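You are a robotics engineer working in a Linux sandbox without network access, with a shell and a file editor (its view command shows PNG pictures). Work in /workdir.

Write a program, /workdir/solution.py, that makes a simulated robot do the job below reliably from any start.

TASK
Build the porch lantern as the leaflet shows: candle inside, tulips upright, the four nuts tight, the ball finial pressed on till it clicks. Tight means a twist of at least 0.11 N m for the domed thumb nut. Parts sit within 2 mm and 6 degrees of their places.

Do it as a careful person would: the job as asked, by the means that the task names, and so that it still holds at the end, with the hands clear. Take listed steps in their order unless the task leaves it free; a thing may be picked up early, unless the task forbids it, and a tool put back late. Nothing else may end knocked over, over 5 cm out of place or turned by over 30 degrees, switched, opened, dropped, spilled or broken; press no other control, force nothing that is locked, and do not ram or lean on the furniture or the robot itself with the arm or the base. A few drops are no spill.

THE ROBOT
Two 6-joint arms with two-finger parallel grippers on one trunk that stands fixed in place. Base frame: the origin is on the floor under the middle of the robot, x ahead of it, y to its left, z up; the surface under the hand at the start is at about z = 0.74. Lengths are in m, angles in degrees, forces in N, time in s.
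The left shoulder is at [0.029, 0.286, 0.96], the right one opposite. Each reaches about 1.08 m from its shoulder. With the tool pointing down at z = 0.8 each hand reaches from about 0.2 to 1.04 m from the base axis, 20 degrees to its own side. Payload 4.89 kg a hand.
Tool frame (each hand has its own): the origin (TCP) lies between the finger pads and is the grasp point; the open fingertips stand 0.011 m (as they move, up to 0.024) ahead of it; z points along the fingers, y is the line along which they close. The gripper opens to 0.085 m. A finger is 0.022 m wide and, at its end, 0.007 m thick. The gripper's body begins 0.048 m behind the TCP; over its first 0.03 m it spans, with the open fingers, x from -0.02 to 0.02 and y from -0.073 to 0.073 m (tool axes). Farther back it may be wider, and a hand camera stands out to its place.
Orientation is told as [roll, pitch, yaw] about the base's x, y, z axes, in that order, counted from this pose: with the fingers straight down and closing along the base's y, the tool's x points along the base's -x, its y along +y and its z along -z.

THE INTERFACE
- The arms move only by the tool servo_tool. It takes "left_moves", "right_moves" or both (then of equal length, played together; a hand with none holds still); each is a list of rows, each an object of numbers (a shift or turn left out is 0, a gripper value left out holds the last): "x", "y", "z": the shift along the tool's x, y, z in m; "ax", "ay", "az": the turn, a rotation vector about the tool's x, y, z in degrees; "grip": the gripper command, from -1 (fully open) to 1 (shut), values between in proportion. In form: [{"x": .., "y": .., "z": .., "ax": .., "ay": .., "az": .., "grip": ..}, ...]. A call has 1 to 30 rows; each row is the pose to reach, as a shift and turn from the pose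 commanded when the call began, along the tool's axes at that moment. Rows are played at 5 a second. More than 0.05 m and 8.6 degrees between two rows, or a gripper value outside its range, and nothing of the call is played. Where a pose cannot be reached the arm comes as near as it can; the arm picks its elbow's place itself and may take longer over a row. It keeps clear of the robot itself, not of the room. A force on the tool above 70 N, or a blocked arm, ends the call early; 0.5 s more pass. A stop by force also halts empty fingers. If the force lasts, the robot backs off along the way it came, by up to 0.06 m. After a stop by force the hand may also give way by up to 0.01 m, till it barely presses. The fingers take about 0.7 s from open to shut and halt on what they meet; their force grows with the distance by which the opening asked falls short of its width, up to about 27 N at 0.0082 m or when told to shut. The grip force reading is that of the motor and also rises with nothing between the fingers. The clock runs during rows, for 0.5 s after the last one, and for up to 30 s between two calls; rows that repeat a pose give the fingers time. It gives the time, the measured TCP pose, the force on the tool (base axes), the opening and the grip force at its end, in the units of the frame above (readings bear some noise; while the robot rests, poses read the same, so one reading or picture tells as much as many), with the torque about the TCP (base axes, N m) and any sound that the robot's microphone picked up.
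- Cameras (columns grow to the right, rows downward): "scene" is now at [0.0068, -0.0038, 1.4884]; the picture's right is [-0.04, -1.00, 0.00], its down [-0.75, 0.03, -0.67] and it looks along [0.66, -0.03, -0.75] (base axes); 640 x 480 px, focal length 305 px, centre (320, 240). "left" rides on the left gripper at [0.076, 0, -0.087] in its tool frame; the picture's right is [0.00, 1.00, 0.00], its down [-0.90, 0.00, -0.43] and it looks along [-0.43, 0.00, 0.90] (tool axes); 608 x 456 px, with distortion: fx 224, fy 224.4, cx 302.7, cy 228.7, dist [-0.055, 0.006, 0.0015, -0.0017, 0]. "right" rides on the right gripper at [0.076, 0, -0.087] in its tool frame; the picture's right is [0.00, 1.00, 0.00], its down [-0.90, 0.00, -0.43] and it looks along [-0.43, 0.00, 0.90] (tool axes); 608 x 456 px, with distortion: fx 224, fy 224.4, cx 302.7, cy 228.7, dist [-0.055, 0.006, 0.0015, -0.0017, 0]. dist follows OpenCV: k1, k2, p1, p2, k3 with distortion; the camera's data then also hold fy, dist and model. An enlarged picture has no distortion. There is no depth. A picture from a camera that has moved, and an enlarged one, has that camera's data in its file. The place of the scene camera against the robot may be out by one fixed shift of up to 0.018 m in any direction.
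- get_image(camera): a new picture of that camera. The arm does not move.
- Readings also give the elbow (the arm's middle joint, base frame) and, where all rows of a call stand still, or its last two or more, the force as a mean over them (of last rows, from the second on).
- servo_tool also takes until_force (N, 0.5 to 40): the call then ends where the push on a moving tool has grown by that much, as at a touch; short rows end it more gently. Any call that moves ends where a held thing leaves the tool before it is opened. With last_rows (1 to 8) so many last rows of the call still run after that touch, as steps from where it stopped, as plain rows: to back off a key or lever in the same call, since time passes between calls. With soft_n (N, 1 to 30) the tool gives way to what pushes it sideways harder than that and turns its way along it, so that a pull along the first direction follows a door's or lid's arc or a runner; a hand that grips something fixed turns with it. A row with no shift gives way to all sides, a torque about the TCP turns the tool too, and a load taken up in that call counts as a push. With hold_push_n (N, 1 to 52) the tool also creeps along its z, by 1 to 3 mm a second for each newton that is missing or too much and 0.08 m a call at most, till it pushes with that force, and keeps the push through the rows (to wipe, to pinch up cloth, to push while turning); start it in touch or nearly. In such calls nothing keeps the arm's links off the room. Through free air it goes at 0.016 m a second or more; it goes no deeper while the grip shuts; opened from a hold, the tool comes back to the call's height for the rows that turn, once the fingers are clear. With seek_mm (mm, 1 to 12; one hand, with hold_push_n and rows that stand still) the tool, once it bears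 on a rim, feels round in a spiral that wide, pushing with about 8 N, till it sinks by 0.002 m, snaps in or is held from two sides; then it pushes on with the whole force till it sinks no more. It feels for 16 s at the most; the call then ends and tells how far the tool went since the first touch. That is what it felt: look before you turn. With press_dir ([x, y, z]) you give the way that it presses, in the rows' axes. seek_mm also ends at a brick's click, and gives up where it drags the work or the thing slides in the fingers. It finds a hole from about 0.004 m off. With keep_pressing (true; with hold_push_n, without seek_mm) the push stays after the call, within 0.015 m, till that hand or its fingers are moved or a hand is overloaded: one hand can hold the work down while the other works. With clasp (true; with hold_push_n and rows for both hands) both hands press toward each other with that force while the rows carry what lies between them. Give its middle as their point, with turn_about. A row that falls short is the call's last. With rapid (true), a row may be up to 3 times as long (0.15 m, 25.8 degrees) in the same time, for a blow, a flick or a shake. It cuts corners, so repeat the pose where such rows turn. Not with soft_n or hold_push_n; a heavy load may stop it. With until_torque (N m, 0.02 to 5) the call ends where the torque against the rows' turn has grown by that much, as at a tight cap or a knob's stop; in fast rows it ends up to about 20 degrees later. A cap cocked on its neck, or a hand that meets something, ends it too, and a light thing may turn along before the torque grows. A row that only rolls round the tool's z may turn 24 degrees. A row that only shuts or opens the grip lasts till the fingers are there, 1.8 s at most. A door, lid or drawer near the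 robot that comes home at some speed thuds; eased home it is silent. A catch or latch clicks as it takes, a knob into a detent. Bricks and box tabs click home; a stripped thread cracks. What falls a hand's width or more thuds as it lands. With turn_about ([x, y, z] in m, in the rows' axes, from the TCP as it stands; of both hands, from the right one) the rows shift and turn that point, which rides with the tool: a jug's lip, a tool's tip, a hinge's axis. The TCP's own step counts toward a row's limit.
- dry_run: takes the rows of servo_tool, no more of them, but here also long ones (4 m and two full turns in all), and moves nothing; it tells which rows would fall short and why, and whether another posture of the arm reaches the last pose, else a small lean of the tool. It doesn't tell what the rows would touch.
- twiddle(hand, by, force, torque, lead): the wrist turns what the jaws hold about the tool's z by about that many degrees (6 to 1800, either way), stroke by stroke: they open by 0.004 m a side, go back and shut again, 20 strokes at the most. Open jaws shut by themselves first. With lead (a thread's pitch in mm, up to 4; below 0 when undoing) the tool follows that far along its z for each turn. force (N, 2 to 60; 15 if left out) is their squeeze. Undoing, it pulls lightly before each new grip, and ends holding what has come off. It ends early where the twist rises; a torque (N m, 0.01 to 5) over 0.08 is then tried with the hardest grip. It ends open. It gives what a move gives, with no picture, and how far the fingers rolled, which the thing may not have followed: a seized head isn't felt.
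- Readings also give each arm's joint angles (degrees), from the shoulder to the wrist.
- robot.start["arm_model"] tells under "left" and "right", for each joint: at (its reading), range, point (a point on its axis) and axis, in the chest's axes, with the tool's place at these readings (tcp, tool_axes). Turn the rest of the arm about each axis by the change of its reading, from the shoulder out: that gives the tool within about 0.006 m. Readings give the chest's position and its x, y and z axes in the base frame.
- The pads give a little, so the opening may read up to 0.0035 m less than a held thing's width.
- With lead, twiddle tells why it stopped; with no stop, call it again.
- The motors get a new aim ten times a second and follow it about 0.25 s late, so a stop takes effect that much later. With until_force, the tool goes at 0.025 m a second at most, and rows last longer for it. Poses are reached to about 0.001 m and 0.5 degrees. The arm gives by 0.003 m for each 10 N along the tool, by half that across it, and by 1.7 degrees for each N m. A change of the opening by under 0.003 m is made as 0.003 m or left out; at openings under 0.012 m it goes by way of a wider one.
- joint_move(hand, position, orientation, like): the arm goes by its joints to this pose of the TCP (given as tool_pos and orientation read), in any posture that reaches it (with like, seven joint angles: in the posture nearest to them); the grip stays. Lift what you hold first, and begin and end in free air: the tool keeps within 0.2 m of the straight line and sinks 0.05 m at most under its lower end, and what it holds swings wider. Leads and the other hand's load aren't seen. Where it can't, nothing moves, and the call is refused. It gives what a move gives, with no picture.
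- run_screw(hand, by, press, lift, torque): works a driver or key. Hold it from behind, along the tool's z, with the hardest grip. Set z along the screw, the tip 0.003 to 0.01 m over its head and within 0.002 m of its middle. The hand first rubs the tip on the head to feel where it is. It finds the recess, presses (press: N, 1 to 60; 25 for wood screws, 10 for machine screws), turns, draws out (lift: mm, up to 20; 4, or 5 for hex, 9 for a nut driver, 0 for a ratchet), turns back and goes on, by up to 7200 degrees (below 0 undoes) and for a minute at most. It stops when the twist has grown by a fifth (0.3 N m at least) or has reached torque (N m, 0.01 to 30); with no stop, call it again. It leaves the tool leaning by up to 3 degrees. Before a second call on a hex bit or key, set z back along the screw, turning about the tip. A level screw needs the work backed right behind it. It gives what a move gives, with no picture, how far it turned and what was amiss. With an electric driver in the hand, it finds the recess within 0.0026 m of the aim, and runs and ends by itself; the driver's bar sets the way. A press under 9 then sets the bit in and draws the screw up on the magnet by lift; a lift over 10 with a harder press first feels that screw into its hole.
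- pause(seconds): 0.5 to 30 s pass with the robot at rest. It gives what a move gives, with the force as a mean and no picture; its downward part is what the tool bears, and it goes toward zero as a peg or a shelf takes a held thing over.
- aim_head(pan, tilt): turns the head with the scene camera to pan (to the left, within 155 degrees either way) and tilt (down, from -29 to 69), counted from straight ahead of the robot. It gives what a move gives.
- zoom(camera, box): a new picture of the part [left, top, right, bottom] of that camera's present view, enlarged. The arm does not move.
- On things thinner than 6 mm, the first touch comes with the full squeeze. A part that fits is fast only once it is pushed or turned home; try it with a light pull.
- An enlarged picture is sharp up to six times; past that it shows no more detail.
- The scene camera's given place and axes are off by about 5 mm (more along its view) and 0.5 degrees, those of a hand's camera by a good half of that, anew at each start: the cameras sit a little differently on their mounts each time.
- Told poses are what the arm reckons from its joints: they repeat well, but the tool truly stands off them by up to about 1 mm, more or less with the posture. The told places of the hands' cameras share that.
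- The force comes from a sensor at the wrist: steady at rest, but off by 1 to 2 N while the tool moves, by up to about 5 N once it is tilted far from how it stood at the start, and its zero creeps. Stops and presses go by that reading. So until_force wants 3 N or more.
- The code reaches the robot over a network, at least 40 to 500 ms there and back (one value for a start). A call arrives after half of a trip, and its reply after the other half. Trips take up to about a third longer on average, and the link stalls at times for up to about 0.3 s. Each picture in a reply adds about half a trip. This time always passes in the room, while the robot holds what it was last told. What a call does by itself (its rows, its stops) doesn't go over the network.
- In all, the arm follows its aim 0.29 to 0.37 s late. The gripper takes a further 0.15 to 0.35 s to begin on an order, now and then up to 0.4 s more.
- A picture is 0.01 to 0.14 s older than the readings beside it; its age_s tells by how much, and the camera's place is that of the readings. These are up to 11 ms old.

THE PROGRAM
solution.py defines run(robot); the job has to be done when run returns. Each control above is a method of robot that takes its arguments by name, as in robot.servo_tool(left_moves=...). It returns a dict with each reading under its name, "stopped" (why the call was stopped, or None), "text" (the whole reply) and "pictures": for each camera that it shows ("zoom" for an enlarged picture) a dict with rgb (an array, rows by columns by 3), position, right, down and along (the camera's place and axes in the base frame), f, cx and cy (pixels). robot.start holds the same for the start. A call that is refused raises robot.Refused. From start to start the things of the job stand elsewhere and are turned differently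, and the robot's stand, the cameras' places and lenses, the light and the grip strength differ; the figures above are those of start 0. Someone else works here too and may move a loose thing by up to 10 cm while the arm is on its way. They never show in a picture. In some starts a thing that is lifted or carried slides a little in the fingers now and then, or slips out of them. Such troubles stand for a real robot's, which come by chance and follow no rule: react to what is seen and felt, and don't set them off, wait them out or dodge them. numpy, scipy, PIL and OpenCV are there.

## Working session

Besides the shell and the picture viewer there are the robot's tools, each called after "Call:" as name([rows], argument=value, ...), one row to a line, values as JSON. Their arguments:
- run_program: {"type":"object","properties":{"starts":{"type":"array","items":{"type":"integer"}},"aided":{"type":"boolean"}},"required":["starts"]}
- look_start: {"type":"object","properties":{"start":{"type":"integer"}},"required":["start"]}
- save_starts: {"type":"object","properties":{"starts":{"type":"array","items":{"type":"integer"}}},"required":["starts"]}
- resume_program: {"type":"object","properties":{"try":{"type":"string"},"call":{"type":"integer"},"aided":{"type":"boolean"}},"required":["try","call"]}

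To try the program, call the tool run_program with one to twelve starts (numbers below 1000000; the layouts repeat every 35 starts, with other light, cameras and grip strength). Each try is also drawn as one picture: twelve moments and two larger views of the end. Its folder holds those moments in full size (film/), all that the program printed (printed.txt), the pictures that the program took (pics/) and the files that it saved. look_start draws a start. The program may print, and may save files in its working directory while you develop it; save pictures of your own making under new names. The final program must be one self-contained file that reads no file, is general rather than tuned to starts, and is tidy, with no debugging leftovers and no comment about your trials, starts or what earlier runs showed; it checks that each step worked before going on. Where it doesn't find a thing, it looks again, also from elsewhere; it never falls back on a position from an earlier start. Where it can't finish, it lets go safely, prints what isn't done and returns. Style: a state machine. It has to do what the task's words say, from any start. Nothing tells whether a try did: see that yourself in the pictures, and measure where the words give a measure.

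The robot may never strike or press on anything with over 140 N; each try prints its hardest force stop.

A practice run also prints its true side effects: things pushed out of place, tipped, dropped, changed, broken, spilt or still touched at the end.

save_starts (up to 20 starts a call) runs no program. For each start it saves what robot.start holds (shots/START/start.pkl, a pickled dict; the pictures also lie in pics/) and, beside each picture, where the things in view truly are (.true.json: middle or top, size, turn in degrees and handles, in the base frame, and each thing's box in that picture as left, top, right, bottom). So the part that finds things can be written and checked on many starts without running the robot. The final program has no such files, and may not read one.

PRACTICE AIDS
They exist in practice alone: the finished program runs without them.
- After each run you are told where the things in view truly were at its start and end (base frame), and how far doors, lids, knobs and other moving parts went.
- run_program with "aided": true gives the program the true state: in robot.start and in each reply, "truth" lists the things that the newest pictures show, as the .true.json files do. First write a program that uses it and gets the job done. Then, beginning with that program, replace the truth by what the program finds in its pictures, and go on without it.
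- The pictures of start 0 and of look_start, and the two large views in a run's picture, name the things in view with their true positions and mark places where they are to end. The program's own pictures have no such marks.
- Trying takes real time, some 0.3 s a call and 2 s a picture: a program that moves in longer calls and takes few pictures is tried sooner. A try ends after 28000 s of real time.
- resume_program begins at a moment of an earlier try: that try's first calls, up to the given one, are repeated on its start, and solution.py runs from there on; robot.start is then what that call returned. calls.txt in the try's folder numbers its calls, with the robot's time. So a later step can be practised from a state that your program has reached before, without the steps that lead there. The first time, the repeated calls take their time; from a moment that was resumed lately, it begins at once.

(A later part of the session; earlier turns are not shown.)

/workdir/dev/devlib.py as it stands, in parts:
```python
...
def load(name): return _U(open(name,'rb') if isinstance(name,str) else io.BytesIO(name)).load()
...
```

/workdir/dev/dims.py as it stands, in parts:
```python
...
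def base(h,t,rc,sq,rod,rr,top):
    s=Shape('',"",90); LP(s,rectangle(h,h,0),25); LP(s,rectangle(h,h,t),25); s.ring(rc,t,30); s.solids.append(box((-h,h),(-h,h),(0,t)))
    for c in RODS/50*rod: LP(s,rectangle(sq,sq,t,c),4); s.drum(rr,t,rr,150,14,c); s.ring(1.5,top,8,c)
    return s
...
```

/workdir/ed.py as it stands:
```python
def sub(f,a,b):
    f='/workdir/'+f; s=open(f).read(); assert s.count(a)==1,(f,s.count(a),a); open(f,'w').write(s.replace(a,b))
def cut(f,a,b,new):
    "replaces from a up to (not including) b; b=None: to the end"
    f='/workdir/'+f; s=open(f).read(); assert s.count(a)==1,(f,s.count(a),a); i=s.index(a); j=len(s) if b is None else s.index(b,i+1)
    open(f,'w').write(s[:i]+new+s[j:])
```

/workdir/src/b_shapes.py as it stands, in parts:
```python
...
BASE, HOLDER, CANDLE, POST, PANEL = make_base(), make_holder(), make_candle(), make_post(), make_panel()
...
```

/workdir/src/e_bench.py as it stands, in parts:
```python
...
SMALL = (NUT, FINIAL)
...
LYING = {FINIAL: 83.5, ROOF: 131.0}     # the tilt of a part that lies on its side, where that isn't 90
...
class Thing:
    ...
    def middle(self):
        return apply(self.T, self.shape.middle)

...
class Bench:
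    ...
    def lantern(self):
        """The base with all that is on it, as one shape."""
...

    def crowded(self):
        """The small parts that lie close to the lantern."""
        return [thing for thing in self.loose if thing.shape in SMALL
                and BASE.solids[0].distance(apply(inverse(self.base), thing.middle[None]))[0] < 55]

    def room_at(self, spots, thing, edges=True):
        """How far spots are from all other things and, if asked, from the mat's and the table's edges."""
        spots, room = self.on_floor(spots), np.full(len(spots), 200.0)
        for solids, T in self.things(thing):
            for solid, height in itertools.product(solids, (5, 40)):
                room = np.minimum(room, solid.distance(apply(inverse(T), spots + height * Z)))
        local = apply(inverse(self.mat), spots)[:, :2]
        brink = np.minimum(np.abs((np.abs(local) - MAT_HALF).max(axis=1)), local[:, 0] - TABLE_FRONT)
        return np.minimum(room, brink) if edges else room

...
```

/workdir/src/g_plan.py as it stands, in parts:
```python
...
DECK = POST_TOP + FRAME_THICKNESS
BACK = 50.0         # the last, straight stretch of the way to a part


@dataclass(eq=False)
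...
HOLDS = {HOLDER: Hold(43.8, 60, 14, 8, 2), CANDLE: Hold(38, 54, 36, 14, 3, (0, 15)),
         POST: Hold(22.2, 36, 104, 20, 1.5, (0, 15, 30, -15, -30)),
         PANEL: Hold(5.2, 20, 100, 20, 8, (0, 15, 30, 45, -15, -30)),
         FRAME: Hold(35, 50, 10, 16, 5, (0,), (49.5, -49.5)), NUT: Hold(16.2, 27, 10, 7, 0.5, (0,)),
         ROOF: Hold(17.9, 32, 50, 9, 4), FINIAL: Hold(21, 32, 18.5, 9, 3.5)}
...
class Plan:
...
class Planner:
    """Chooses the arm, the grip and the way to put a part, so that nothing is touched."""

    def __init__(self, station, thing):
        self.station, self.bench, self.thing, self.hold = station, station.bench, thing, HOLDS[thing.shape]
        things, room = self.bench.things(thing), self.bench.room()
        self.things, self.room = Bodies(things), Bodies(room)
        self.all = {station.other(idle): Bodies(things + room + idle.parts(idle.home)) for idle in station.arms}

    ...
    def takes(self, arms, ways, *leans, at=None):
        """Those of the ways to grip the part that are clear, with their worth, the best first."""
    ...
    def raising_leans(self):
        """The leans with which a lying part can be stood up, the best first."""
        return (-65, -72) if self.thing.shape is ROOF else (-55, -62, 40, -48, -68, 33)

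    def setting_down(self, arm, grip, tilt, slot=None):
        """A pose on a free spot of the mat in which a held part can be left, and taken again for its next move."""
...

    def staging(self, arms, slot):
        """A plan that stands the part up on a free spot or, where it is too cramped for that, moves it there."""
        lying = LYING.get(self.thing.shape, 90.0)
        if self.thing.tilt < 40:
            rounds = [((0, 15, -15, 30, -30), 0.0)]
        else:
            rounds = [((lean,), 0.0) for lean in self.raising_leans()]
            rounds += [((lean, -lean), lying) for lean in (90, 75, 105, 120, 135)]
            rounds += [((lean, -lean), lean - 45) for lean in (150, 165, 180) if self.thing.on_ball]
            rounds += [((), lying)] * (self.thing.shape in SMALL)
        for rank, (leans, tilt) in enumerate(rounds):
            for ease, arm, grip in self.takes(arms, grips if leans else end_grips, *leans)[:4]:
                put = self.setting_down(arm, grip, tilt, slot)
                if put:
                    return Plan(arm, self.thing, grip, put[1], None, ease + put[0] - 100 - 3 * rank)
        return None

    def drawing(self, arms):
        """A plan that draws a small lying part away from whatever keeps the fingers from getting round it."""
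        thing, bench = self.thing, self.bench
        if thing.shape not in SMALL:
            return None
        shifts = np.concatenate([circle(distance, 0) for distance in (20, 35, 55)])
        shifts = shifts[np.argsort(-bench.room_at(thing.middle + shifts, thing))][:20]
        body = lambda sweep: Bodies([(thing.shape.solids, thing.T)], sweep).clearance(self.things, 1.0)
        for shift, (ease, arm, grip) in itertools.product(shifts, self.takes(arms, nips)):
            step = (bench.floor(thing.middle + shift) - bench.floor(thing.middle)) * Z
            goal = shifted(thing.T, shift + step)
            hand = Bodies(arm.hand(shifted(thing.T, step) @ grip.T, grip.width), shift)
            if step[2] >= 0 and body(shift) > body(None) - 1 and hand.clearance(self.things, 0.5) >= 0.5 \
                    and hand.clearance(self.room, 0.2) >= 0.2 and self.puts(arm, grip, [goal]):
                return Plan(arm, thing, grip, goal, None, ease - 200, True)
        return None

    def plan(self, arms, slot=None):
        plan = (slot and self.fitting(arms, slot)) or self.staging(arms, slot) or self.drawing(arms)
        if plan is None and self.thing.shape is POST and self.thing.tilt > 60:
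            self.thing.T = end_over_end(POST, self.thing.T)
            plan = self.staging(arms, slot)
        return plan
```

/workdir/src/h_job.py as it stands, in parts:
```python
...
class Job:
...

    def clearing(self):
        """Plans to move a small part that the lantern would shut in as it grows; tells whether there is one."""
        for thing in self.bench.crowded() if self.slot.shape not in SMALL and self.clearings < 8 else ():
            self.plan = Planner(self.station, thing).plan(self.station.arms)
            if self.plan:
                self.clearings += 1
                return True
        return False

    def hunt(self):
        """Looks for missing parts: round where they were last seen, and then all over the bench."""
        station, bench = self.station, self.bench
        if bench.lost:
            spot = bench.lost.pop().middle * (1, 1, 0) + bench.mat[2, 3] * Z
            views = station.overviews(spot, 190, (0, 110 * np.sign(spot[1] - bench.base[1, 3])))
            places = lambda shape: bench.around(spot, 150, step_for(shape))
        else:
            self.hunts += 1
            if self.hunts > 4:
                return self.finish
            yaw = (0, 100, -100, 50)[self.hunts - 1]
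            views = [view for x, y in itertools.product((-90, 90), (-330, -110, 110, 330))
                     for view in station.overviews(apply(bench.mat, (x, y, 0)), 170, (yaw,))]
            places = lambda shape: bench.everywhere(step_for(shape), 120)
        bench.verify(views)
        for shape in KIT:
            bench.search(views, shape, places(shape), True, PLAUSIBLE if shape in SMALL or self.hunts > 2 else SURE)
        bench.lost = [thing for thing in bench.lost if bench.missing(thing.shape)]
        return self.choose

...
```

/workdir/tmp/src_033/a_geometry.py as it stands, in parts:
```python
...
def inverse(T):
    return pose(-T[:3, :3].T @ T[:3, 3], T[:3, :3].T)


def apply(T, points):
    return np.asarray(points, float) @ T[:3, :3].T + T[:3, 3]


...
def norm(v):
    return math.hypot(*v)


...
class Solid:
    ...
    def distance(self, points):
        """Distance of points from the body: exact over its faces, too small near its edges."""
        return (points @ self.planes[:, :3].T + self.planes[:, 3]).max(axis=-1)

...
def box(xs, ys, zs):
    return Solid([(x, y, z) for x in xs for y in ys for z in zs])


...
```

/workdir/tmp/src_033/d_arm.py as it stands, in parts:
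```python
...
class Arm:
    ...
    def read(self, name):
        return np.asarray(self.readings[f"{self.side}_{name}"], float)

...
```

Call:
run_program(starts=[25,29,31,60,64,66,40,37,39,46], aided=true)

```text
start 25: the program ran to its end; ended at 2266 s after 656 calls; force stops 0; side effects: none; picture: runs/035_start25/film.png
truly, at the start (base frame, m): lantern base middle [0.476, 0.094, 0.828], turned -80.0 degrees; candle holder middle [0.335, -0.213, 0.758], turned -176.0 degrees; battery candle middle [0.471, -0.136, 0.78], turned 157.0 degrees; grooved corner post middle [0.445, 0.23, 0.809], turned -90.0 degrees; tulip panel middle [0.42, -0.05, 0.807], turned -90.0 degrees; grooved corner post middle [0.525, 0.23, 0.809], turned -90.0 degrees; tulip panel middle [0.465, -0.05, 0.807], turned -90.0 degrees; grooved corner post middle [0.445, 0.29, 0.809], turned 0.0 degrees; tulip panel middle [0.51, -0.05, 0.807], turned -90.0 degrees; grooved corner post middle [0.525, 0.29, 0.809], turned 0.0 degrees; tulip panel middle [0.555, -0.05, 0.807], turned -90.0 degrees; lantern top frame middle [0.52, 0.405, 0.766], turned -90.0 degrees; lantern roof middle [0.566, -0.185, 0.78], turned 150.0 degrees; domed thumb nut middle [0.276, 0.084, 0.747], turned 113.0 degrees; domed thumb nut middle [0.568, 0.254, 0.756], turned -10.0 degrees; domed thumb nut middle [0.273, 0.369, 0.747], turned 174.0 degrees
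truly, at the end (base frame, m): lantern base middle [0.473, 0.094, 0.828], turned -80.0 degrees; battery candle middle [0.473, 0.094, 0.801], turned 107.0 degrees; grooved corner post middle [0.514, 0.152, 0.827], turned -171.0 degrees; tulip panel middle [0.522, 0.103, 0.828], turned -80.0 degrees; grooved corner post middle [0.415, 0.135, 0.827], turned -80.0 degrees; tulip panel middle [0.483, 0.045, 0.828], turned -170.0 degrees; grooved corner post middle [0.532, 0.054, 0.827], turned 100.0 degrees; tulip panel middle [0.464, 0.144, 0.828], turned -170.0 degrees; grooved corner post middle [0.432, 0.036, 0.827], turned 10.0 degrees; tulip panel middle [0.423, 0.086, 0.828], turned -80.0 degrees; lantern top frame middle [0.473, 0.094, 0.892], turned -80.0 degrees; lantern roof middle [0.474, 0.095, 0.92], turned -170.0 degrees; domed thumb nut middle [0.531, 0.054, 0.907], turned -47.0 degrees; domed thumb nut middle [0.433, 0.036, 0.907], turned -35.0 degrees; domed thumb nut middle [0.416, 0.135, 0.907], turned -146.0 degrees; domed thumb nut middle [0.514, 0.152, 0.907], turned -21.0 degrees
the lantern is built

start 29: the program ran to its end; ended at 1995 s after 608 calls; force stops 0; side effects: none; picture: runs/035_start29/film.png
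truly, at the start (base frame, m): lantern base middle [0.381, 0.006, 0.828], turned -100.0 degrees; candle holder middle [0.384, -0.288, 0.758], turned -122.0 degrees; battery candle middle [0.303, -0.17, 0.78], turned 103.0 degrees; grooved corner post middle [0.445, 0.13, 0.809], turned -90.0 degrees; tulip panel middle [0.42, -0.15, 0.807], turned -90.0 degrees; grooved corner post middle [0.525, 0.13, 0.809], turned -90.0 degrees; tulip panel middle [0.465, -0.15, 0.807], turned -90.0 degrees; grooved corner post middle [0.445, 0.19, 0.809], turned 0.0 degrees; tulip panel middle [0.51, -0.15, 0.807], turned -90.0 degrees; grooved corner post middle [0.525, 0.19, 0.809], turned 0.0 degrees; tulip panel middle [0.555, -0.15, 0.807], turned -90.0 degrees; lantern top frame middle [0.52, 0.305, 0.766], turned -90.0 degrees; lantern roof middle [0.609, -0.318, 0.779], turned 106.0 degrees; domed thumb nut middle [0.42, -0.224, 0.756], turned -102.0 degrees; domed thumb nut middle [0.573, 0.216, 0.756], turned -12.0 degrees; domed thumb nut middle [0.294, 0.104, 0.756], turned -59.0 degrees
truly, at the end (base frame, m): lantern base middle [0.382, 0.007, 0.828], turned -101.0 degrees; grooved corner post middle [0.44, 0.047, 0.827], turned 170.0 degrees; tulip panel middle [0.431, -0.002, 0.828], turned -100.0 degrees; grooved corner post middle [0.342, 0.065, 0.827], turned -101.0 degrees; tulip panel middle [0.391, 0.056, 0.828], turned 170.0 degrees; grooved corner post middle [0.422, -0.051, 0.827], turned 78.0 degrees; tulip panel middle [0.373, -0.042, 0.828], turned 170.0 degrees; grooved corner post middle [0.324, -0.033, 0.827], turned -11.0 degrees; tulip panel middle [0.332, 0.016, 0.828], turned -100.0 degrees; lantern top frame middle [0.382, 0.007, 0.892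], turned -100.0 degrees; lantern roof middle [0.382, 0.007, 0.92], turned 169.0 degrees; domed thumb nut middle [0.422, -0.052, 0.907], turned -8.0 degrees; domed thumb nut middle [0.342, 0.065, 0.907], turned -79.0 degrees; domed thumb nut middle [0.44, 0.047, 0.907], turned -6.0 degrees; domed thumb nut middle [0.323, -0.033, 0.907], turned -81.0 degrees; ball finial middle [0.382, 0.007, 0.958], turned 36.0 degrees
lift: the right arm stopped in row 4 (right hand): the held thing left the tool; the commanded pose is now the measured one
the lantern is built

start 31: the program ran to its end; ended at 2194 s after 670 calls; force stops 0; side effects: none; picture: runs/035_start31/film.png
truly, at the start (base frame, m): lantern base middle [0.732, -0.005, 0.828], turned 177.0 degrees; candle holder middle [0.814, -0.411, 0.757], turned 106.0 degrees; battery candle middle [0.56, -0.329, 0.78], turned -19.0 degrees; grooved corner post middle [0.691, 0.092, 0.809], turned -89.0 degrees; tulip panel middle [0.669, -0.188, 0.807], turned -89.0 degrees; grooved corner post middle [0.771, 0.093, 0.809], turned -89.0 degrees; tulip panel middle [0.714, -0.188, 0.807], turned -89.0 degrees; grooved corner post middle [0.691, 0.152, 0.809], turned 1.0 degrees; tulip panel middle [0.759, -0.187, 0.807], turned -89.0 degrees; grooved corner post middle [0.771, 0.153, 0.809], turned 1.0 degrees; tulip panel middle [0.804, -0.187, 0.807], turned -89.0 degrees; lantern top frame middle [0.765, 0.268, 0.766], turned -89.0 degrees; lantern roof middle [0.7, -0.33, 0.78], turned 101.0 degrees; domed thumb nut middle [0.64, -0.246, 0.756], turned -36.0 degrees; domed thumb nut middle [0.571, 0.269, 0.756], turned 156.0 degrees; domed thumb nut middle [0.524, -0.088, 0.747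], turned 121.0 degrees
truly, at the end (base frame, m): lantern base middle [0.73, -0.005, 0.828], turned 175.0 degrees; candle holder middle [0.73, -0.005, 0.776], turned 127.0 degrees; battery candle middle [0.729, -0.004, 0.801], turned -9.0 degrees; grooved corner post middle [0.775, -0.058, 0.827], turned 85.0 degrees; tulip panel middle [0.779, -0.009, 0.828], turned -95.0 degrees; grooved corner post middle [0.675, -0.05, 0.827], turned -4.0 degrees; tulip panel middle [0.734, 0.045, 0.828], turned 175.0 degrees; grooved corner post middle [0.784, 0.041, 0.827], turned 173.0 degrees; tulip panel middle [0.725, -0.054, 0.828], turned 175.0 degrees; grooved corner post middle [0.684, 0.05, 0.827], turned -95.0 degrees; tulip panel middle [0.679, 0.0, 0.828], turned -95.0 degrees; lantern top frame middle [0.729, -0.005, 0.892], turned -95.0 degrees; lantern roof middle [0.73, -0.004, 0.92], turned 86.0 degrees; domed thumb nut middle [0.775, -0.059, 0.907], turned -31.0 degrees; domed thumb nut middle [0.684, 0.049, 0.907], turned -153.0 degrees; domed thumb nut middle [0.675, -0.05, 0.907], turned -116.0 degrees
set_down: the left arm stopped in row 27 (left hand): the held thing left the tool; the commanded pose is now the measured one
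carry: the left arm stopped in row 9 (left hand): the held thing left the tool; the commanded pose is now the measured one
the lantern is built

start 60: the program ran to its end; ended at 2167 s after 635 calls; force stops 0; side effects: none; picture: runs/035_start60/film.png
truly, at the start (base frame, m): lantern base middle [0.476, 0.094, 0.828], turned -80.0 degrees; candle holder middle [0.335, -0.213, 0.758], turned -176.0 degrees; battery candle middle [0.471, -0.136, 0.78], turned 157.0 degrees; grooved corner post middle [0.445, 0.23, 0.809], turned -90.0 degrees; tulip panel middle [0.42, -0.05, 0.807], turned -90.0 degrees; grooved corner post middle [0.525, 0.23, 0.809], turned -90.0 degrees; tulip panel middle [0.465, -0.05, 0.807], turned -90.0 degrees; grooved corner post middle [0.445, 0.29, 0.809], turned 0.0 degrees; tulip panel middle [0.51, -0.05, 0.807], turned -90.0 degrees; grooved corner post middle [0.525, 0.29, 0.809], turned 0.0 degrees; tulip panel middle [0.555, -0.05, 0.807], turned -90.0 degrees; lantern top frame middle [0.52, 0.405, 0.766], turned -90.0 degrees; lantern roof middle [0.566, -0.185, 0.78], turned 150.0 degrees; domed thumb nut middle [0.276, 0.084, 0.747], turned 113.0 degrees; domed thumb nut middle [0.567, 0.254, 0.756], turned -10.0 degrees; domed thumb nut middle [0.273, 0.369, 0.747], turned 174.0 degrees
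truly, at the end (base frame, m): lantern base middle [0.475, 0.094, 0.828], turned -80.0 degrees; battery candle middle [0.474, 0.094, 0.801], turned 108.0 degrees; grooved corner post middle [0.515, 0.152, 0.827], turned -171.0 degrees; tulip panel middle [0.524, 0.103, 0.828], turned -79.0 degrees; grooved corner post middle [0.416, 0.134, 0.827], turned -79.0 degrees; tulip panel middle [0.484, 0.045, 0.828], turned -170.0 degrees; grooved corner post middle [0.533, 0.054, 0.827], turned 100.0 degrees; tulip panel middle [0.465, 0.143, 0.828], turned -169.0 degrees; grooved corner post middle [0.435, 0.035, 0.827], turned 12.0 degrees; tulip panel middle [0.425, 0.085, 0.828], turned -79.0 degrees; lantern top frame middle [0.475, 0.094, 0.892], turned -79.0 degrees; lantern roof middle [0.475, 0.094, 0.92], turned -169.0 degrees; domed thumb nut middle [0.515, 0.152, 0.907], turned -20.0 degrees; domed thumb nut middle [0.533, 0.054, 0.907], turned 26.0 degrees; domed thumb nut middle [0.417, 0.134, 0.907], turned -95.0 degrees; domed thumb nut middle [0.435, 0.035, 0.907], turned -35.0 degrees
lift: the left arm stopped in row 4 (left hand): the held thing left the tool; the commanded pose is now the measured one
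choose: no way to take a finial
choose: no way to take a finial
choose: no way to take a finial
choose: no way to take a finial
choose: no way to take a finial
choose: no way to take a finial
choose: no way to take a finial
choose: no way to take a finial
choose: no way to take a finial
choose: no way to take a finial
choose: no way to take a finial
choose: no way to take a finial
choose: no way to take a finial
not done: finial

start 64: the program ran to its end; ended at 2162 s after 663 calls; force stops 0; side effects: none; picture: runs/035_start64/film.png
truly, at the start (base frame, m): lantern base middle [0.381, 0.006, 0.828], turned -100.0 degrees; candle holder middle [0.384, -0.288, 0.758], turned -122.0 degrees; battery candle middle [0.303, -0.17, 0.78], turned 103.0 degrees; grooved corner post middle [0.445, 0.13, 0.809], turned -90.0 degrees; tulip panel middle [0.42, -0.15, 0.807], turned -90.0 degrees; grooved corner post middle [0.525, 0.13, 0.809], turned -90.0 degrees; tulip panel middle [0.465, -0.15, 0.807], turned -90.0 degrees; grooved corner post middle [0.445, 0.19, 0.809], turned 0.0 degrees; tulip panel middle [0.51, -0.15, 0.807], turned -90.0 degrees; grooved corner post middle [0.525, 0.19, 0.809], turned 0.0 degrees; tulip panel middle [0.555, -0.15, 0.807], turned -90.0 degrees; lantern top frame middle [0.52, 0.305, 0.766], turned -90.0 degrees; lantern roof middle [0.609, -0.318, 0.779], turned 106.0 degrees; domed thumb nut middle [0.42, -0.224, 0.756], turned -102.0 degrees; domed thumb nut middle [0.573, 0.216, 0.756], turned -12.0 degrees; domed thumb nut middle [0.294, 0.104, 0.756], turned -59.0 degrees
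truly, at the end (base frame, m): lantern base middle [0.38, 0.009, 0.828], turned -101.0 degrees; candle holder middle [0.379, 0.01, 0.776], turned -55.0 degrees; battery candle middle [0.38, 0.01, 0.801], turned 149.0 degrees; grooved corner post middle [0.439, 0.048, 0.827], turned 169.0 degrees; tulip panel middle [0.43, -0.001, 0.828], turned -102.0 degrees; grooved corner post middle [0.341, 0.068, 0.827], turned -102.0 degrees; tulip panel middle [0.39, 0.057, 0.828], turned 169.0 degrees; grooved corner post middle [0.419, -0.05, 0.827], turned 79.0 degrees; tulip panel middle [0.37, -0.041, 0.828], turned 169.0 degrees; grooved corner post middle [0.321, -0.03, 0.827], turned -12.0 degrees; tulip panel middle [0.331, 0.018, 0.828], turned -101.0 degrees; lantern top frame middle [0.38, 0.009, 0.892], turned -102.0 degrees; lantern roof middle [0.38, 0.009, 0.92], turned 169.0 degrees; domed thumb nut middle [0.419, -0.05, 0.907], turned -12.0 degrees; domed thumb nut middle [0.341, 0.068, 0.907], turned -70.0 degrees; domed thumb nut middle [0.439, 0.048, 0.907], turned -24.0 degrees
align: the lantern is not where it was
approach: the nut is not where it was
the lantern is built

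start 66: the program ran to its end; ended at 2208 s after 672 calls; force stops 0; side effects: none; picture: runs/035_start66/film.png
truly, at the start (base frame, m): lantern base middle [0.732, -0.005, 0.828], turned 177.0 degrees; candle holder middle [0.814, -0.411, 0.757], turned 106.0 degrees; battery candle middle [0.56, -0.329, 0.78], turned -19.0 degrees; grooved corner post middle [0.691, 0.092, 0.809], turned -89.0 degrees; tulip panel middle [0.669, -0.188, 0.807], turned -89.0 degrees; grooved corner post middle [0.771, 0.093, 0.809], turned -89.0 degrees; tulip panel middle [0.714, -0.188, 0.807], turned -89.0 degrees; grooved corner post middle [0.691, 0.152, 0.809], turned 1.0 degrees; tulip panel middle [0.759, -0.187, 0.807], turned -89.0 degrees; grooved corner post middle [0.771, 0.153, 0.809], turned 1.0 degrees; tulip panel middle [0.804, -0.187, 0.807], turned -89.0 degrees; lantern top frame middle [0.765, 0.268, 0.766], turned -89.0 degrees; lantern roof middle [0.7, -0.33, 0.78], turned 101.0 degrees; domed thumb nut middle [0.64, -0.246, 0.756], turned -36.0 degrees; domed thumb nut middle [0.571, 0.269, 0.756], turned 156.0 degrees; domed thumb nut middle [0.524, -0.088, 0.747], turned 121.0 degrees
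truly, at the end (base frame, m): lantern base middle [0.732, -0.008, 0.828], turned 174.0 degrees; candle holder middle [0.733, -0.008, 0.776], turned 132.0 degrees; battery candle middle [0.732, -0.008, 0.801], turned -9.0 degrees; grooved corner post middle [0.777, -0.063, 0.827], turned 84.0 degrees; tulip panel middle [0.783, -0.012, 0.828], turned -96.0 degrees; grooved corner post middle [0.788, 0.037, 0.827], turned 174.0 degrees; tulip panel middle [0.737, 0.042, 0.828], turned 174.0 degrees; grooved corner post middle [0.688, 0.047, 0.827], turned -94.0 degrees; tulip panel middle [0.727, -0.057, 0.828], turned 174.0 degrees; grooved corner post middle [0.678, -0.052, 0.827], turned -6.0 degrees; tulip panel middle [0.683, -0.003, 0.828], turned -96.0 degrees; lantern top frame middle [0.732, -0.007, 0.892], turned -96.0 degrees; lantern roof middle [0.733, -0.008, 0.92], turned 84.0 degrees; domed thumb nut middle [0.688, 0.047, 0.907], turned 20.0 degrees; domed thumb nut middle [0.777, -0.063, 0.907], turned -26.0 degrees; domed thumb nut middle [0.678, -0.053, 0.907], turned -118.0 degrees
carry: the left arm stopped in row 6 (left hand): the held thing left the tool; the commanded pose is now the measured one
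set_down: the right arm stopped in row 26 (right hand): the held thing left the tool; the commanded pose is now the measured one
set_down: the right arm stopped in row 10 (right hand): the held thing left the tool; the commanded pose is now the measured one
lift: the right arm stopped in row 4 (right hand): the held thing left the tool; the commanded pose is now the measured one
the lantern is built

start 40: the program ran to its end; ended at 1975 s after 582 calls; force stops 0; side effects: none; picture: runs/035_start40/film.png
truly, at the start (base frame, m): lantern base middle [0.775, 0.046, 0.828], turned -76.0 degrees; candle holder middle [0.716, -0.329, 0.758], turned -20.0 degrees; battery candle middle [0.54, -0.221, 0.78], turned -30.0 degrees; grooved corner post middle [0.698, 0.17, 0.809], turned -91.0 degrees; tulip panel middle [0.67, -0.11, 0.807], turned -91.0 degrees; grooved corner post middle [0.778, 0.169, 0.809], turned -91.0 degrees; tulip panel middle [0.715, -0.111, 0.807], turned -91.0 degrees; grooved corner post middle [0.699, 0.23, 0.809], turned -1.0 degrees; tulip panel middle [0.76, -0.111, 0.807], turned -91.0 degrees; grooved corner post middle [0.779, 0.229, 0.809], turned -1.0 degrees; tulip panel middle [0.805, -0.112, 0.807], turned -91.0 degrees; lantern top frame middle [0.776, 0.344, 0.766], turned -91.0 degrees; lantern roof middle [0.783, -0.247, 0.78], turned -91.0 degrees; domed thumb nut middle [0.576, 0.318, 0.756], turned -45.0 degrees; domed thumb nut middle [0.64, 0.144, 0.756], turned -51.0 degrees; domed thumb nut middle [0.683, 0.353, 0.756], turned 129.0 degrees
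truly, at the end (base frame, m): lantern base middle [0.776, 0.047, 0.828], turned -78.0 degrees; candle holder middle [0.775, 0.047, 0.776], turned 7.0 degrees; battery candle middle [0.775, 0.048, 0.801], turned -19.0 degrees; grooved corner post middle [0.814, 0.107, 0.827], turned -169.0 degrees; tulip panel middle [0.824, 0.058, 0.828], turned -78.0 degrees; grooved corner post middle [0.716, 0.086, 0.827], turned -78.0 degrees; tulip panel middle [0.765, 0.097, 0.828], turned 12.0 degrees; grooved corner post middle [0.835, 0.009, 0.827], turned 102.0 degrees; tulip panel middle [0.786, -0.001, 0.828], turned -168.0 degrees; grooved corner post middle [0.737, -0.012, 0.827], turned 12.0 degrees; tulip panel middle [0.727, 0.038, 0.828], turned -78.0 degrees; lantern top frame middle [0.775, 0.048, 0.892], turned -78.0 degrees; lantern roof middle [0.775, 0.047, 0.92], turned -78.0 degrees; domed thumb nut middle [0.835, 0.009, 0.907], turned -14.0 degrees; domed thumb nut middle [0.814, 0.107, 0.907], turned 59.0 degrees; domed thumb nut middle [0.737, -0.012, 0.907], turned -61.0 degrees
the lantern is built

start 37: the program ran to its end; ended at 2203 s after 655 calls; force stops 0; side effects: none; picture: runs/035_start37/film.png
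truly, at the start (base frame, m): lantern base middle [0.388, -0.053, 0.828], turned -19.0 degrees; candle holder middle [0.399, -0.377, 0.758], turned 57.0 degrees; battery candle middle [0.289, -0.242, 0.78], turned 161.0 degrees; grooved corner post middle [0.444, 0.078, 0.809], turned -90.0 degrees; tulip panel middle [0.417, -0.202, 0.807], turned -90.0 degrees; grooved corner post middle [0.524, 0.077, 0.809], turned -90.0 degrees; tulip panel middle [0.462, -0.202, 0.807], turned -90.0 degrees; grooved corner post middle [0.444, 0.138, 0.809], turned 0.0 degrees; tulip panel middle [0.507, -0.202, 0.807], turned -90.0 degrees; grooved corner post middle [0.524, 0.137, 0.809], turned 0.0 degrees; tulip panel middle [0.552, -0.203, 0.807], turned -90.0 degrees; lantern top frame middle [0.52, 0.252, 0.766], turned -90.0 degrees; lantern roof middle [0.581, -0.361, 0.78], turned -13.0 degrees; domed thumb nut middle [0.296, 0.272, 0.756], turned 41.0 degrees; domed thumb nut middle [0.389, 0.071, 0.756], turned -14.0 degrees; domed thumb nut middle [0.613, 0.214, 0.748], turned 153.0 degrees
truly, at the end (base frame, m): lantern base middle [0.391, -0.052, 0.828], turned -22.0 degrees; candle holder middle [0.391, -0.052, 0.776], turned 127.0 degrees; battery candle middle [0.391, -0.052, 0.801], turned -161.0 degrees; grooved corner post middle [0.456, -0.024, 0.827], turned 158.0 degrees; tulip panel middle [0.438, -0.07, 0.828], turned -112.0 degrees; grooved corner post middle [0.364, 0.014, 0.827], turned -112.0 degrees; tulip panel middle [0.41, -0.005, 0.828], turned 158.0 degrees; grooved corner post middle [0.419, -0.117, 0.827], turned 68.0 degrees; tulip panel middle [0.373, -0.098, 0.828], turned 158.0 degrees; grooved corner post middle [0.326, -0.079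, 0.827], turned -22.0 degrees; tulip panel middle [0.345, -0.032, 0.828], turned -112.0 degrees; lantern top frame middle [0.391, -0.051, 0.892], turned -112.0 degrees; lantern roof middle [0.391, -0.052, 0.92], turned 68.0 degrees; domed thumb nut middle [0.456, -0.024, 0.907], turned -87.0 degrees; domed thumb nut middle [0.363, 0.013, 0.907], turned -49.0 degrees; domed thumb nut middle [0.326, -0.079, 0.907], turned 84.0 degrees
set_down: the left arm stopped in row 16 (left hand): the held thing left the tool; the commanded pose is now the measured one
set_down: the left arm stopped in row 15 (left hand): the held thing left the tool; the commanded pose is now the measured one
the lantern is built

start 39: the program ran to its end; ended at 2096 s after 681 calls; force stops 0; side effects: none; picture: runs/035_start39/film.png
truly, at the start (base frame, m): lantern base middle [0.552, -0.043, 0.828], turned 80.0 degrees; candle holder middle [0.658, -0.382, 0.755], turned 162.0 degrees; battery candle middle [0.382, -0.283, 0.78], turned -175.0 degrees; grooved corner post middle [0.488, 0.095, 0.809], turned -90.0 degrees; tulip panel middle [0.464, -0.185, 0.807], turned -90.0 degrees; grooved corner post middle [0.568, 0.096, 0.809], turned -90.0 degrees; tulip panel middle [0.509, -0.185, 0.807], turned -90.0 degrees; grooved corner post middle [0.488, 0.155, 0.809], turned 0.0 degrees; tulip panel middle [0.554, -0.184, 0.807], turned -90.0 degrees; grooved corner post middle [0.568, 0.156, 0.809], turned 0.0 degrees; tulip panel middle [0.599, -0.184, 0.807], turned -90.0 degrees; lantern top frame middle [0.563, 0.271, 0.766], turned -90.0 degrees; lantern roof middle [0.566, -0.347, 0.78], turned 19.0 degrees; domed thumb nut middle [0.388,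 0.288, 0.756], turned -82.0 degrees; domed thumb nut middle [0.383, 0.047, 0.756], turned -127.0 degrees; domed thumb nut middle [0.614, 0.062, 0.756], turned 90.0 degrees
truly, at the end (base frame, m): lantern base middle [0.552, -0.043, 0.828], turned 79.0 degrees; candle holder middle [0.552, -0.043, 0.776], turned 172.0 degrees; battery candle middle [0.552, -0.042, 0.801], turned -171.0 degrees; grooved corner post middle [0.611, -0.003, 0.827], turned 169.0 degrees; tulip panel middle [0.601, -0.052, 0.828], turned -101.0 degrees; grooved corner post middle [0.513, 0.016, 0.827], turned -101.0 degrees; tulip panel middle [0.562, 0.006, 0.828], turned 169.0 degrees; grooved corner post middle [0.592, -0.101, 0.827], turned 79.0 degrees; tulip panel middle [0.543, -0.092, 0.828], turned 169.0 degrees; grooved corner post middle [0.494, -0.083, 0.827], turned -11.0 degrees; tulip panel middle [0.503, -0.033, 0.828], turned -101.0 degrees; lantern top frame middle [0.551, -0.043, 0.892], turned -101.0 degrees; lantern roof middle [0.552, -0.043, 0.92], turned 79.0 degrees; domed thumb nut middle [0.494, -0.083, 0.907], turned 57.0 degrees; domed thumb nut middle [0.512, 0.015, 0.907], turned 60.0 degrees; domed thumb nut middle [0.592, -0.101, 0.907], turned -37.0 degrees
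the lantern is built

start 46: the program ran to its end; ended at 2010 s after 593 calls; force stops 0; side effects: none; picture: runs/035_start46/film.png
truly, at the start (base frame, m): lantern base middle [0.713, 0.027, 0.828], turned -162.0 degrees; candle holder middle [0.641, -0.241, 0.758], turned 27.0 degrees; battery candle middle [0.564, 0.057, 0.78], turned 64.0 degrees; grooved corner post middle [0.689, 0.161, 0.809], turned -91.0 degrees; tulip panel middle [0.661, -0.119, 0.807], turned -91.0 degrees; grooved corner post middle [0.769, 0.16, 0.809], turned -91.0 degrees; tulip panel middle [0.706, -0.12, 0.807], turned -91.0 degrees; grooved corner post middle [0.69, 0.221, 0.809], turned -1.0 degrees; tulip panel middle [0.751, -0.12, 0.807], turned -91.0 degrees; grooved corner post middle [0.77, 0.22, 0.809], turned -1.0 degrees; tulip panel middle [0.796, -0.121, 0.807], turned -91.0 degrees; lantern top frame middle [0.766, 0.335, 0.766], turned -91.0 degrees; lantern roof middle [0.848, -0.33, 0.779], turned 1.0 degrees; domed thumb nut middle [0.614, -0.191, 0.756], turned -94.0 degrees; domed thumb nut middle [0.638, 0.215, 0.756], turned 37.0 degrees; domed thumb nut middle [0.545, 0.176, 0.756], turned 140.0 degrees
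truly, at the end (base frame, m): lantern base middle [0.712, 0.026, 0.828], turned -163.0 degrees; candle holder middle [0.712, 0.026, 0.776], turned 59.0 degrees; battery candle middle [0.712, 0.026, 0.801], turned 103.0 degrees; grooved corner post middle [0.746, 0.088, 0.827], turned -163.0 degrees; tulip panel middle [0.76, 0.04, 0.828], turned -74.0 degrees; grooved corner post middle [0.65, 0.06, 0.827], turned -73.0 degrees; tulip panel middle [0.725, -0.023, 0.828], turned -163.0 degrees; grooved corner post middle [0.774, -0.008, 0.827], turned 106.0 degrees; tulip panel middle [0.698, 0.074, 0.828], turned -164.0 degrees; grooved corner post middle [0.678, -0.036, 0.827], turned 16.0 degrees; tulip panel middle [0.663, 0.012, 0.828], turned -74.0 degrees; lantern top frame middle [0.711, 0.026, 0.892], turned -74.0 degrees; lantern roof middle [0.712, 0.026, 0.92], turned 16.0 degrees; domed thumb nut middle [0.649, 0.06, 0.907], turned 31.0 degrees; domed thumb nut middle [0.678, -0.036, 0.907], turned -30.0 degrees; domed thumb nut middle [0.774, -0.008, 0.907], turned -25.0 degrees
the lantern is built
```

```bash
cd /workdir; grep -n "finial" runs/035_start60/log.txt | cut -c1-200 | sed -n 1,40p; ls runs/035_start60/*finial*.jpg | head -20
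```

```text
20:  . found a finial [614.1  84.1 754.4] tilt 153.07 merit 0.65
510:  . verify finial [614.09  84.13 754.4 ] 0.0 0.0 0
588:# choose: no way to take a finial
590: [585 t=1978 k180] recover finial 
591: [585 t=1978 k180] choose finial 
592: [585 t=1978 k180] hunt finial 
594:  . found a finial [615.2  84.5 754.2] tilt 148.93 merit 0.79
595: [590 t=1994 k184] choose finial 
596:# choose: no way to take a finial
598: [590 t=1994 k184] recover finial 
599: [590 t=1994 k184] choose finial 
600: [590 t=1994 k184] hunt finial 
602:  . found a finial [614.9  84.6 754.7] tilt 156.25 merit 0.8
603: [594 t=2009 k188] choose finial 
604:# choose: no way to take a finial
606: [594 t=2009 k188] recover finial 
607: [594 t=2009 k188] choose finial 
608: [594 t=2009 k188] hunt finial 
610:  . found a finial [615.2  84.3 754.1] tilt 148.07 merit 0.79
611: [598 t=2023 k192] choose finial 
612:# choose: no way to take a finial
614: [598 t=2023 k192] recover finial 
615: [598 t=2023 k192] choose finial 
616: [598 t=2023 k192] hunt finial 
618:  . found a finial [614.9  84.5 754.7] tilt 156.06 merit 0.8
619: [602 t=2038 k196] choose finial 
620:# choose: no way to take a finial
622: [602 t=2038 k196] recover finial 
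623: [602 t=2038 k196] choose finial 
624: [602 t=2038 k196] hunt finial 
626:  . found a finial [615.   84.5 754.7] tilt 155.73 merit 0.77
627: [606 t=2053 k200] choose finial 
628:# choose: no way to take a finial
630: [606 t=2053 k200] recover finial 
631: [606 t=2053 k200] choose finial 
632: [606 t=2053 k200] hunt finial 
634:  . found a finial [615.2  84.5 754.7] tilt 155.86 merit 0.79
635: [610 t=2068 k204] choose finial 
636:# choose: no way to take a finial
638: [610 t=2068 k204] recover finial 
runs/035_start60/k182_finial.jpg
runs/035_start60/k183_finial.jpg
runs/035_start60/k186_finial.jpg
runs/035_start60/k187_finial.jpg
runs/035_start60/k190_finial.jpg
runs/035_start60/k191_finial.jpg
runs/035_start60/k194_finial.jpg
runs/035_start60/k195_finial.jpg
runs/035_start60/k198_finial.jpg
runs/035_start60/k199_finial.jpg
runs/035_start60/k202_finial.jpg
runs/035_start60/k203_finial.jpg
runs/035_start60/k206_finial.jpg
runs/035_start60/k207_finial.jpg
runs/035_start60/k210_finial.jpg
runs/035_start60/k211_finial.jpg
runs/035_start60/k214_finial.jpg
runs/035_start60/k215_finial.jpg
runs/035_start60/k218_finial.jpg
runs/035_start60/k219_finial.jpg
```

```bash
cd /workdir; python3 - <<'P'
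from ed import *
f='src/g_plan.py'
sub(f,'''    def __init__(self, station, thing):
        self.station, self.bench, self.thing, self.hold = station, station.bench, thing, HOLDS[thing.shape]
        things, room = self.bench.things(thing), self.bench.room()
''','''    def __init__(self, station, thing, *foreseen):
        self.station, self.bench, self.thing, self.hold = station, station.bench, thing, HOLDS[thing.shape]
        things, room = self.bench.things(thing) + list(foreseen), self.bench.room()
''')
cut(f,'    def staging(self, arms, slot):','    def drawing(self, arms):','''    def moves(self):
        """The leans with which the part may be taken to be moved, each with the tilt that it is then left in."""
        if self.thing.tilt < 40:
            return [((0, 15, -15, 30, -30), 0.0)]
        lying = LYING.get(self.thing.shape, 90.0)
        moves = [((lean,), 0.0) for lean in self.raising_leans()]
        moves += [((lean, -lean), lying) for lean in (90, 75, 105, 120, 135)]
        moves += [((lean, -lean), lean - 45) for lean in (150, 165, 180) if self.thing.on_ball]
        return moves + [((), lying)] * (self.thing.shape in SMALL)

    def is_shut_in(self):
        return not any(self.takes(self.station.arms, grips, *leans) for leans, _ in self.moves())

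    def staging(self, arms, slot):
        """A plan that stands the part up on a free spot or, where it is too cramped for that, moves it there."""
        for rank, (leans, tilt) in enumerate(self.moves()):
            for ease, arm, grip in self.takes(arms, grips if leans else end_grips, *leans)[:4]:
                put = self.setting_down(arm, grip, tilt, slot)
                if put:
                    return Plan(arm, self.thing, grip, put[1], None, ease + put[0] - 100 - 3 * rank)
        return None

''')
sub(f,'''BACK = 50.0         # the last, straight stretch of the way to a part
''','''BACK = 50.0         # the last, straight stretch of the way to a part
BULK = [box((-87, 87), (-87, 87), (0, DECK + 45))]      # the finished lantern, with room to spare
''')
f='src/h_job.py'
cut(f,'    def clearing(self):','    def hunt(self):','''    def clearing(self):
        """Plans to move a small part that the lantern would shut in as it grows; tells whether there is one."""
        station, bench = self.station, self.bench
        for thing in bench.near_lantern() if self.slot.shape not in SMALL and self.clearings < 8 else ():
            if Planner(station, thing, (BULK, bench.base)).is_shut_in():
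                self.plan = Planner(station, thing).plan(station.arms)
                if self.plan:
                    self.clearings += 1
                    return True
        return False

''')
f='src/e_bench.py'
cut(f,'    def crowded(self):','    def room_at(','''    def near_lantern(self):
        """The small parts that lie round the lantern."""
        return [thing for thing in self.loose if thing.shape in SMALL and norm(thing.middle - self.base[:3, 3]) < 220]

''')
P
cd dev; cat > w3.py <<'P'
exec(open("/workdir/dev/off.py").read())
import time
for run in sys.argv[1:]:
    fs=sorted(glob.glob(f'/workdir/runs/{run}/ck*_choose.pkl'))
    job=load(fs[0])[0]; b=job.bench; out=[]
    for th in b.near_lantern():
        t=time.time(); s=Planner(job.station,th,(BULK,b.base)).is_shut_in(); t1=time.time()-t
        d=BASE.solids[0].distance(apply(inverse(b.base),th.middle[None]))[0]
        p=Planner(job.station,th).plan(job.station.arms) if s else None
        out.append('%s %s d%.0f %s %s %.1fs'%(th.shape.name,(th.middle-b.base[:3,3])[:2].round(),d,'SHUT' if s else '',('draw' if p.drawn else 'tilt%.0f'%Thing(th.shape,p.goal).tilt) if p else '',t1))
    print(run,' | '.join(out))
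P
OMP_NUM_THREADS=1 python3 w3.py $(cd ../runs; ls -d 035_* 032_* 030_*)
```

```text
030_start10 nut [-155.  119.] d112   0.0s | nut [-69. 159.] d71 SHUT tilt90 0.0s
030_start11 finial [-116. -138.] d86   0.0s | nut [-76. 188.] d135   0.0s
030_start14 finial [123.  29.] d49 SHUT tilt84 0.0s | nut [-92. 170.] d85   0.0s
030_start16 finial [-133. -103.] d91 SHUT tilt0 0.0s | nut [ 69. 161.] d107 SHUT tilt90 0.1s | nut [-152.  139.] d136   0.0s | nut [-123.  181.] d133 SHUT tilt90 0.1s
030_start21 finial [-203.   15.] d137   0.0s | nut [ 34. 116.] d50 SHUT  0.0s
030_start22 finial [ -56. -179.] d112   0.0s | nut [ -6. 186.] d119   0.0s | nut [ -15. -195.] d128 SHUT draw 0.0s | nut [115.  67.] d47   0.0s
030_start23 finial [ -82. -108.] d32 SHUT tilt84 0.0s | nut [-114.   98.] d49 SHUT tilt0 0.0s
030_start24 finial [-110.   -7.] d33 SHUT tilt0 0.0s | nut [-123.  167.] d109   0.0s | nut [-119.  -64.] d36 SHUT tilt0 0.0s
030_start38 finial [-146.  -53.] d80   0.0s | nut [-177.   15.] d110   0.0s
030_start44 finial [-127.  -48.] d60 SHUT tilt84 0.0s | nut [-176.  -69.] d108   0.0s | nut [-176.  -17.] d109   0.0s | nut [108. 156.] d89 SHUT tilt90 0.1s | nut [ 86. 120.] d53 SHUT draw 0.0s
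032_start10 nut [-155.  119.] d112   0.0s | nut [-68. 159.] d71 SHUT tilt90 0.0s
032_start105 finial [ -60. -162.] d98   0.0s | nut [42. 96.] d32 SHUT  0.0s
032_start107 finial [185. -24.] d116   0.0s | nut [  2. 123.] d50 SHUT  0.0s
032_start109 finial [-117.  -54.] d39 SHUT tilt84 0.0s | nut [-168.   90.] d114   0.0s | nut [ 61. 105.] d47 SHUT tilt90 0.0s
032_start110 finial [-182.  -99.] d134   0.0s | nut [-33. 163.] d99 SHUT  0.0s | nut [-134.   99.] d61   0.1s
032_start113 finial [-144.   61.] d54   0.0s | nut [-157.   22.] d77   0.1s
032_start118 finial [-148.  -81.] d68   0.0s | nut [-197.   36.] d128 SHUT tilt90 0.0s | nut [-139.   89.] d97   0.0s
032_start122 finial [-105.  -10.] d39 SHUT tilt0 0.0s | nut [-192.  -51.] d125   0.0s | nut [-124.  159.] d93   0.0s
032_start124 finial [ -93. -147.] d81   0.0s | nut [-108.  137.] d69 SHUT tilt90 0.1s | nut [119.  92.] d51 SHUT tilt90 0.0s | nut [-141.  111.] d75   0.0s
032_start16 finial [-133. -103.] d91 SHUT tilt0 0.0s | nut [ 69. 161.] d106 SHUT tilt90 0.0s | nut [-152.  138.] d135   0.0s | nut [-122.  180.] d133 SHUT tilt90 0.0s
035_start25 finial [137. -10.] d67 SHUT draw 0.1s | nut [-68. 203.] d145 SHUT draw 0.0s | nut [ 91. 156.] d71 SHUT tilt90 0.0s | nut [-199.  -10.] d131   0.0s
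035_start29 nut [-50. 206.] d127   0.0s | nut [-87.  99.] d37 SHUT tilt0 0.0s
035_start31 finial [-118.   -9.] d50   0.0s
035_start37 finial [185. -24.] d116   0.0s | nut [  1. 124.] d50 SHUT draw 0.0s
035_start39 finial [-117.  -53.] d39 SHUT tilt84 0.0s | nut [-169.   91.] d115   0.0s | nut [ 65. 106.] d49 SHUT draw 0.0s
035_start40 finial [-183.  -99.] d134   0.0s | nut [-135.   99.] d61   0.0s | nut [-33. 163.] d99 SHUT  0.0s
035_start46 finial [-116. -137.] d86   0.0s | nut [-75. 189.] d136   0.0s
035_start60 finial [138. -10.] d67 SHUT  0.1s | nut [-69. 204.] d146 SHUT draw 0.0s | nut [-200.  -11.] d132   0.0s | nut [ 91. 160.] d75 SHUT tilt90 0.0s
035_start64 nut [-87.  98.] d36 SHUT tilt0 0.0s | nut [-50. 206.] d126   0.0s
035_start66 finial [-118.   -9.] d50   0.0s
```

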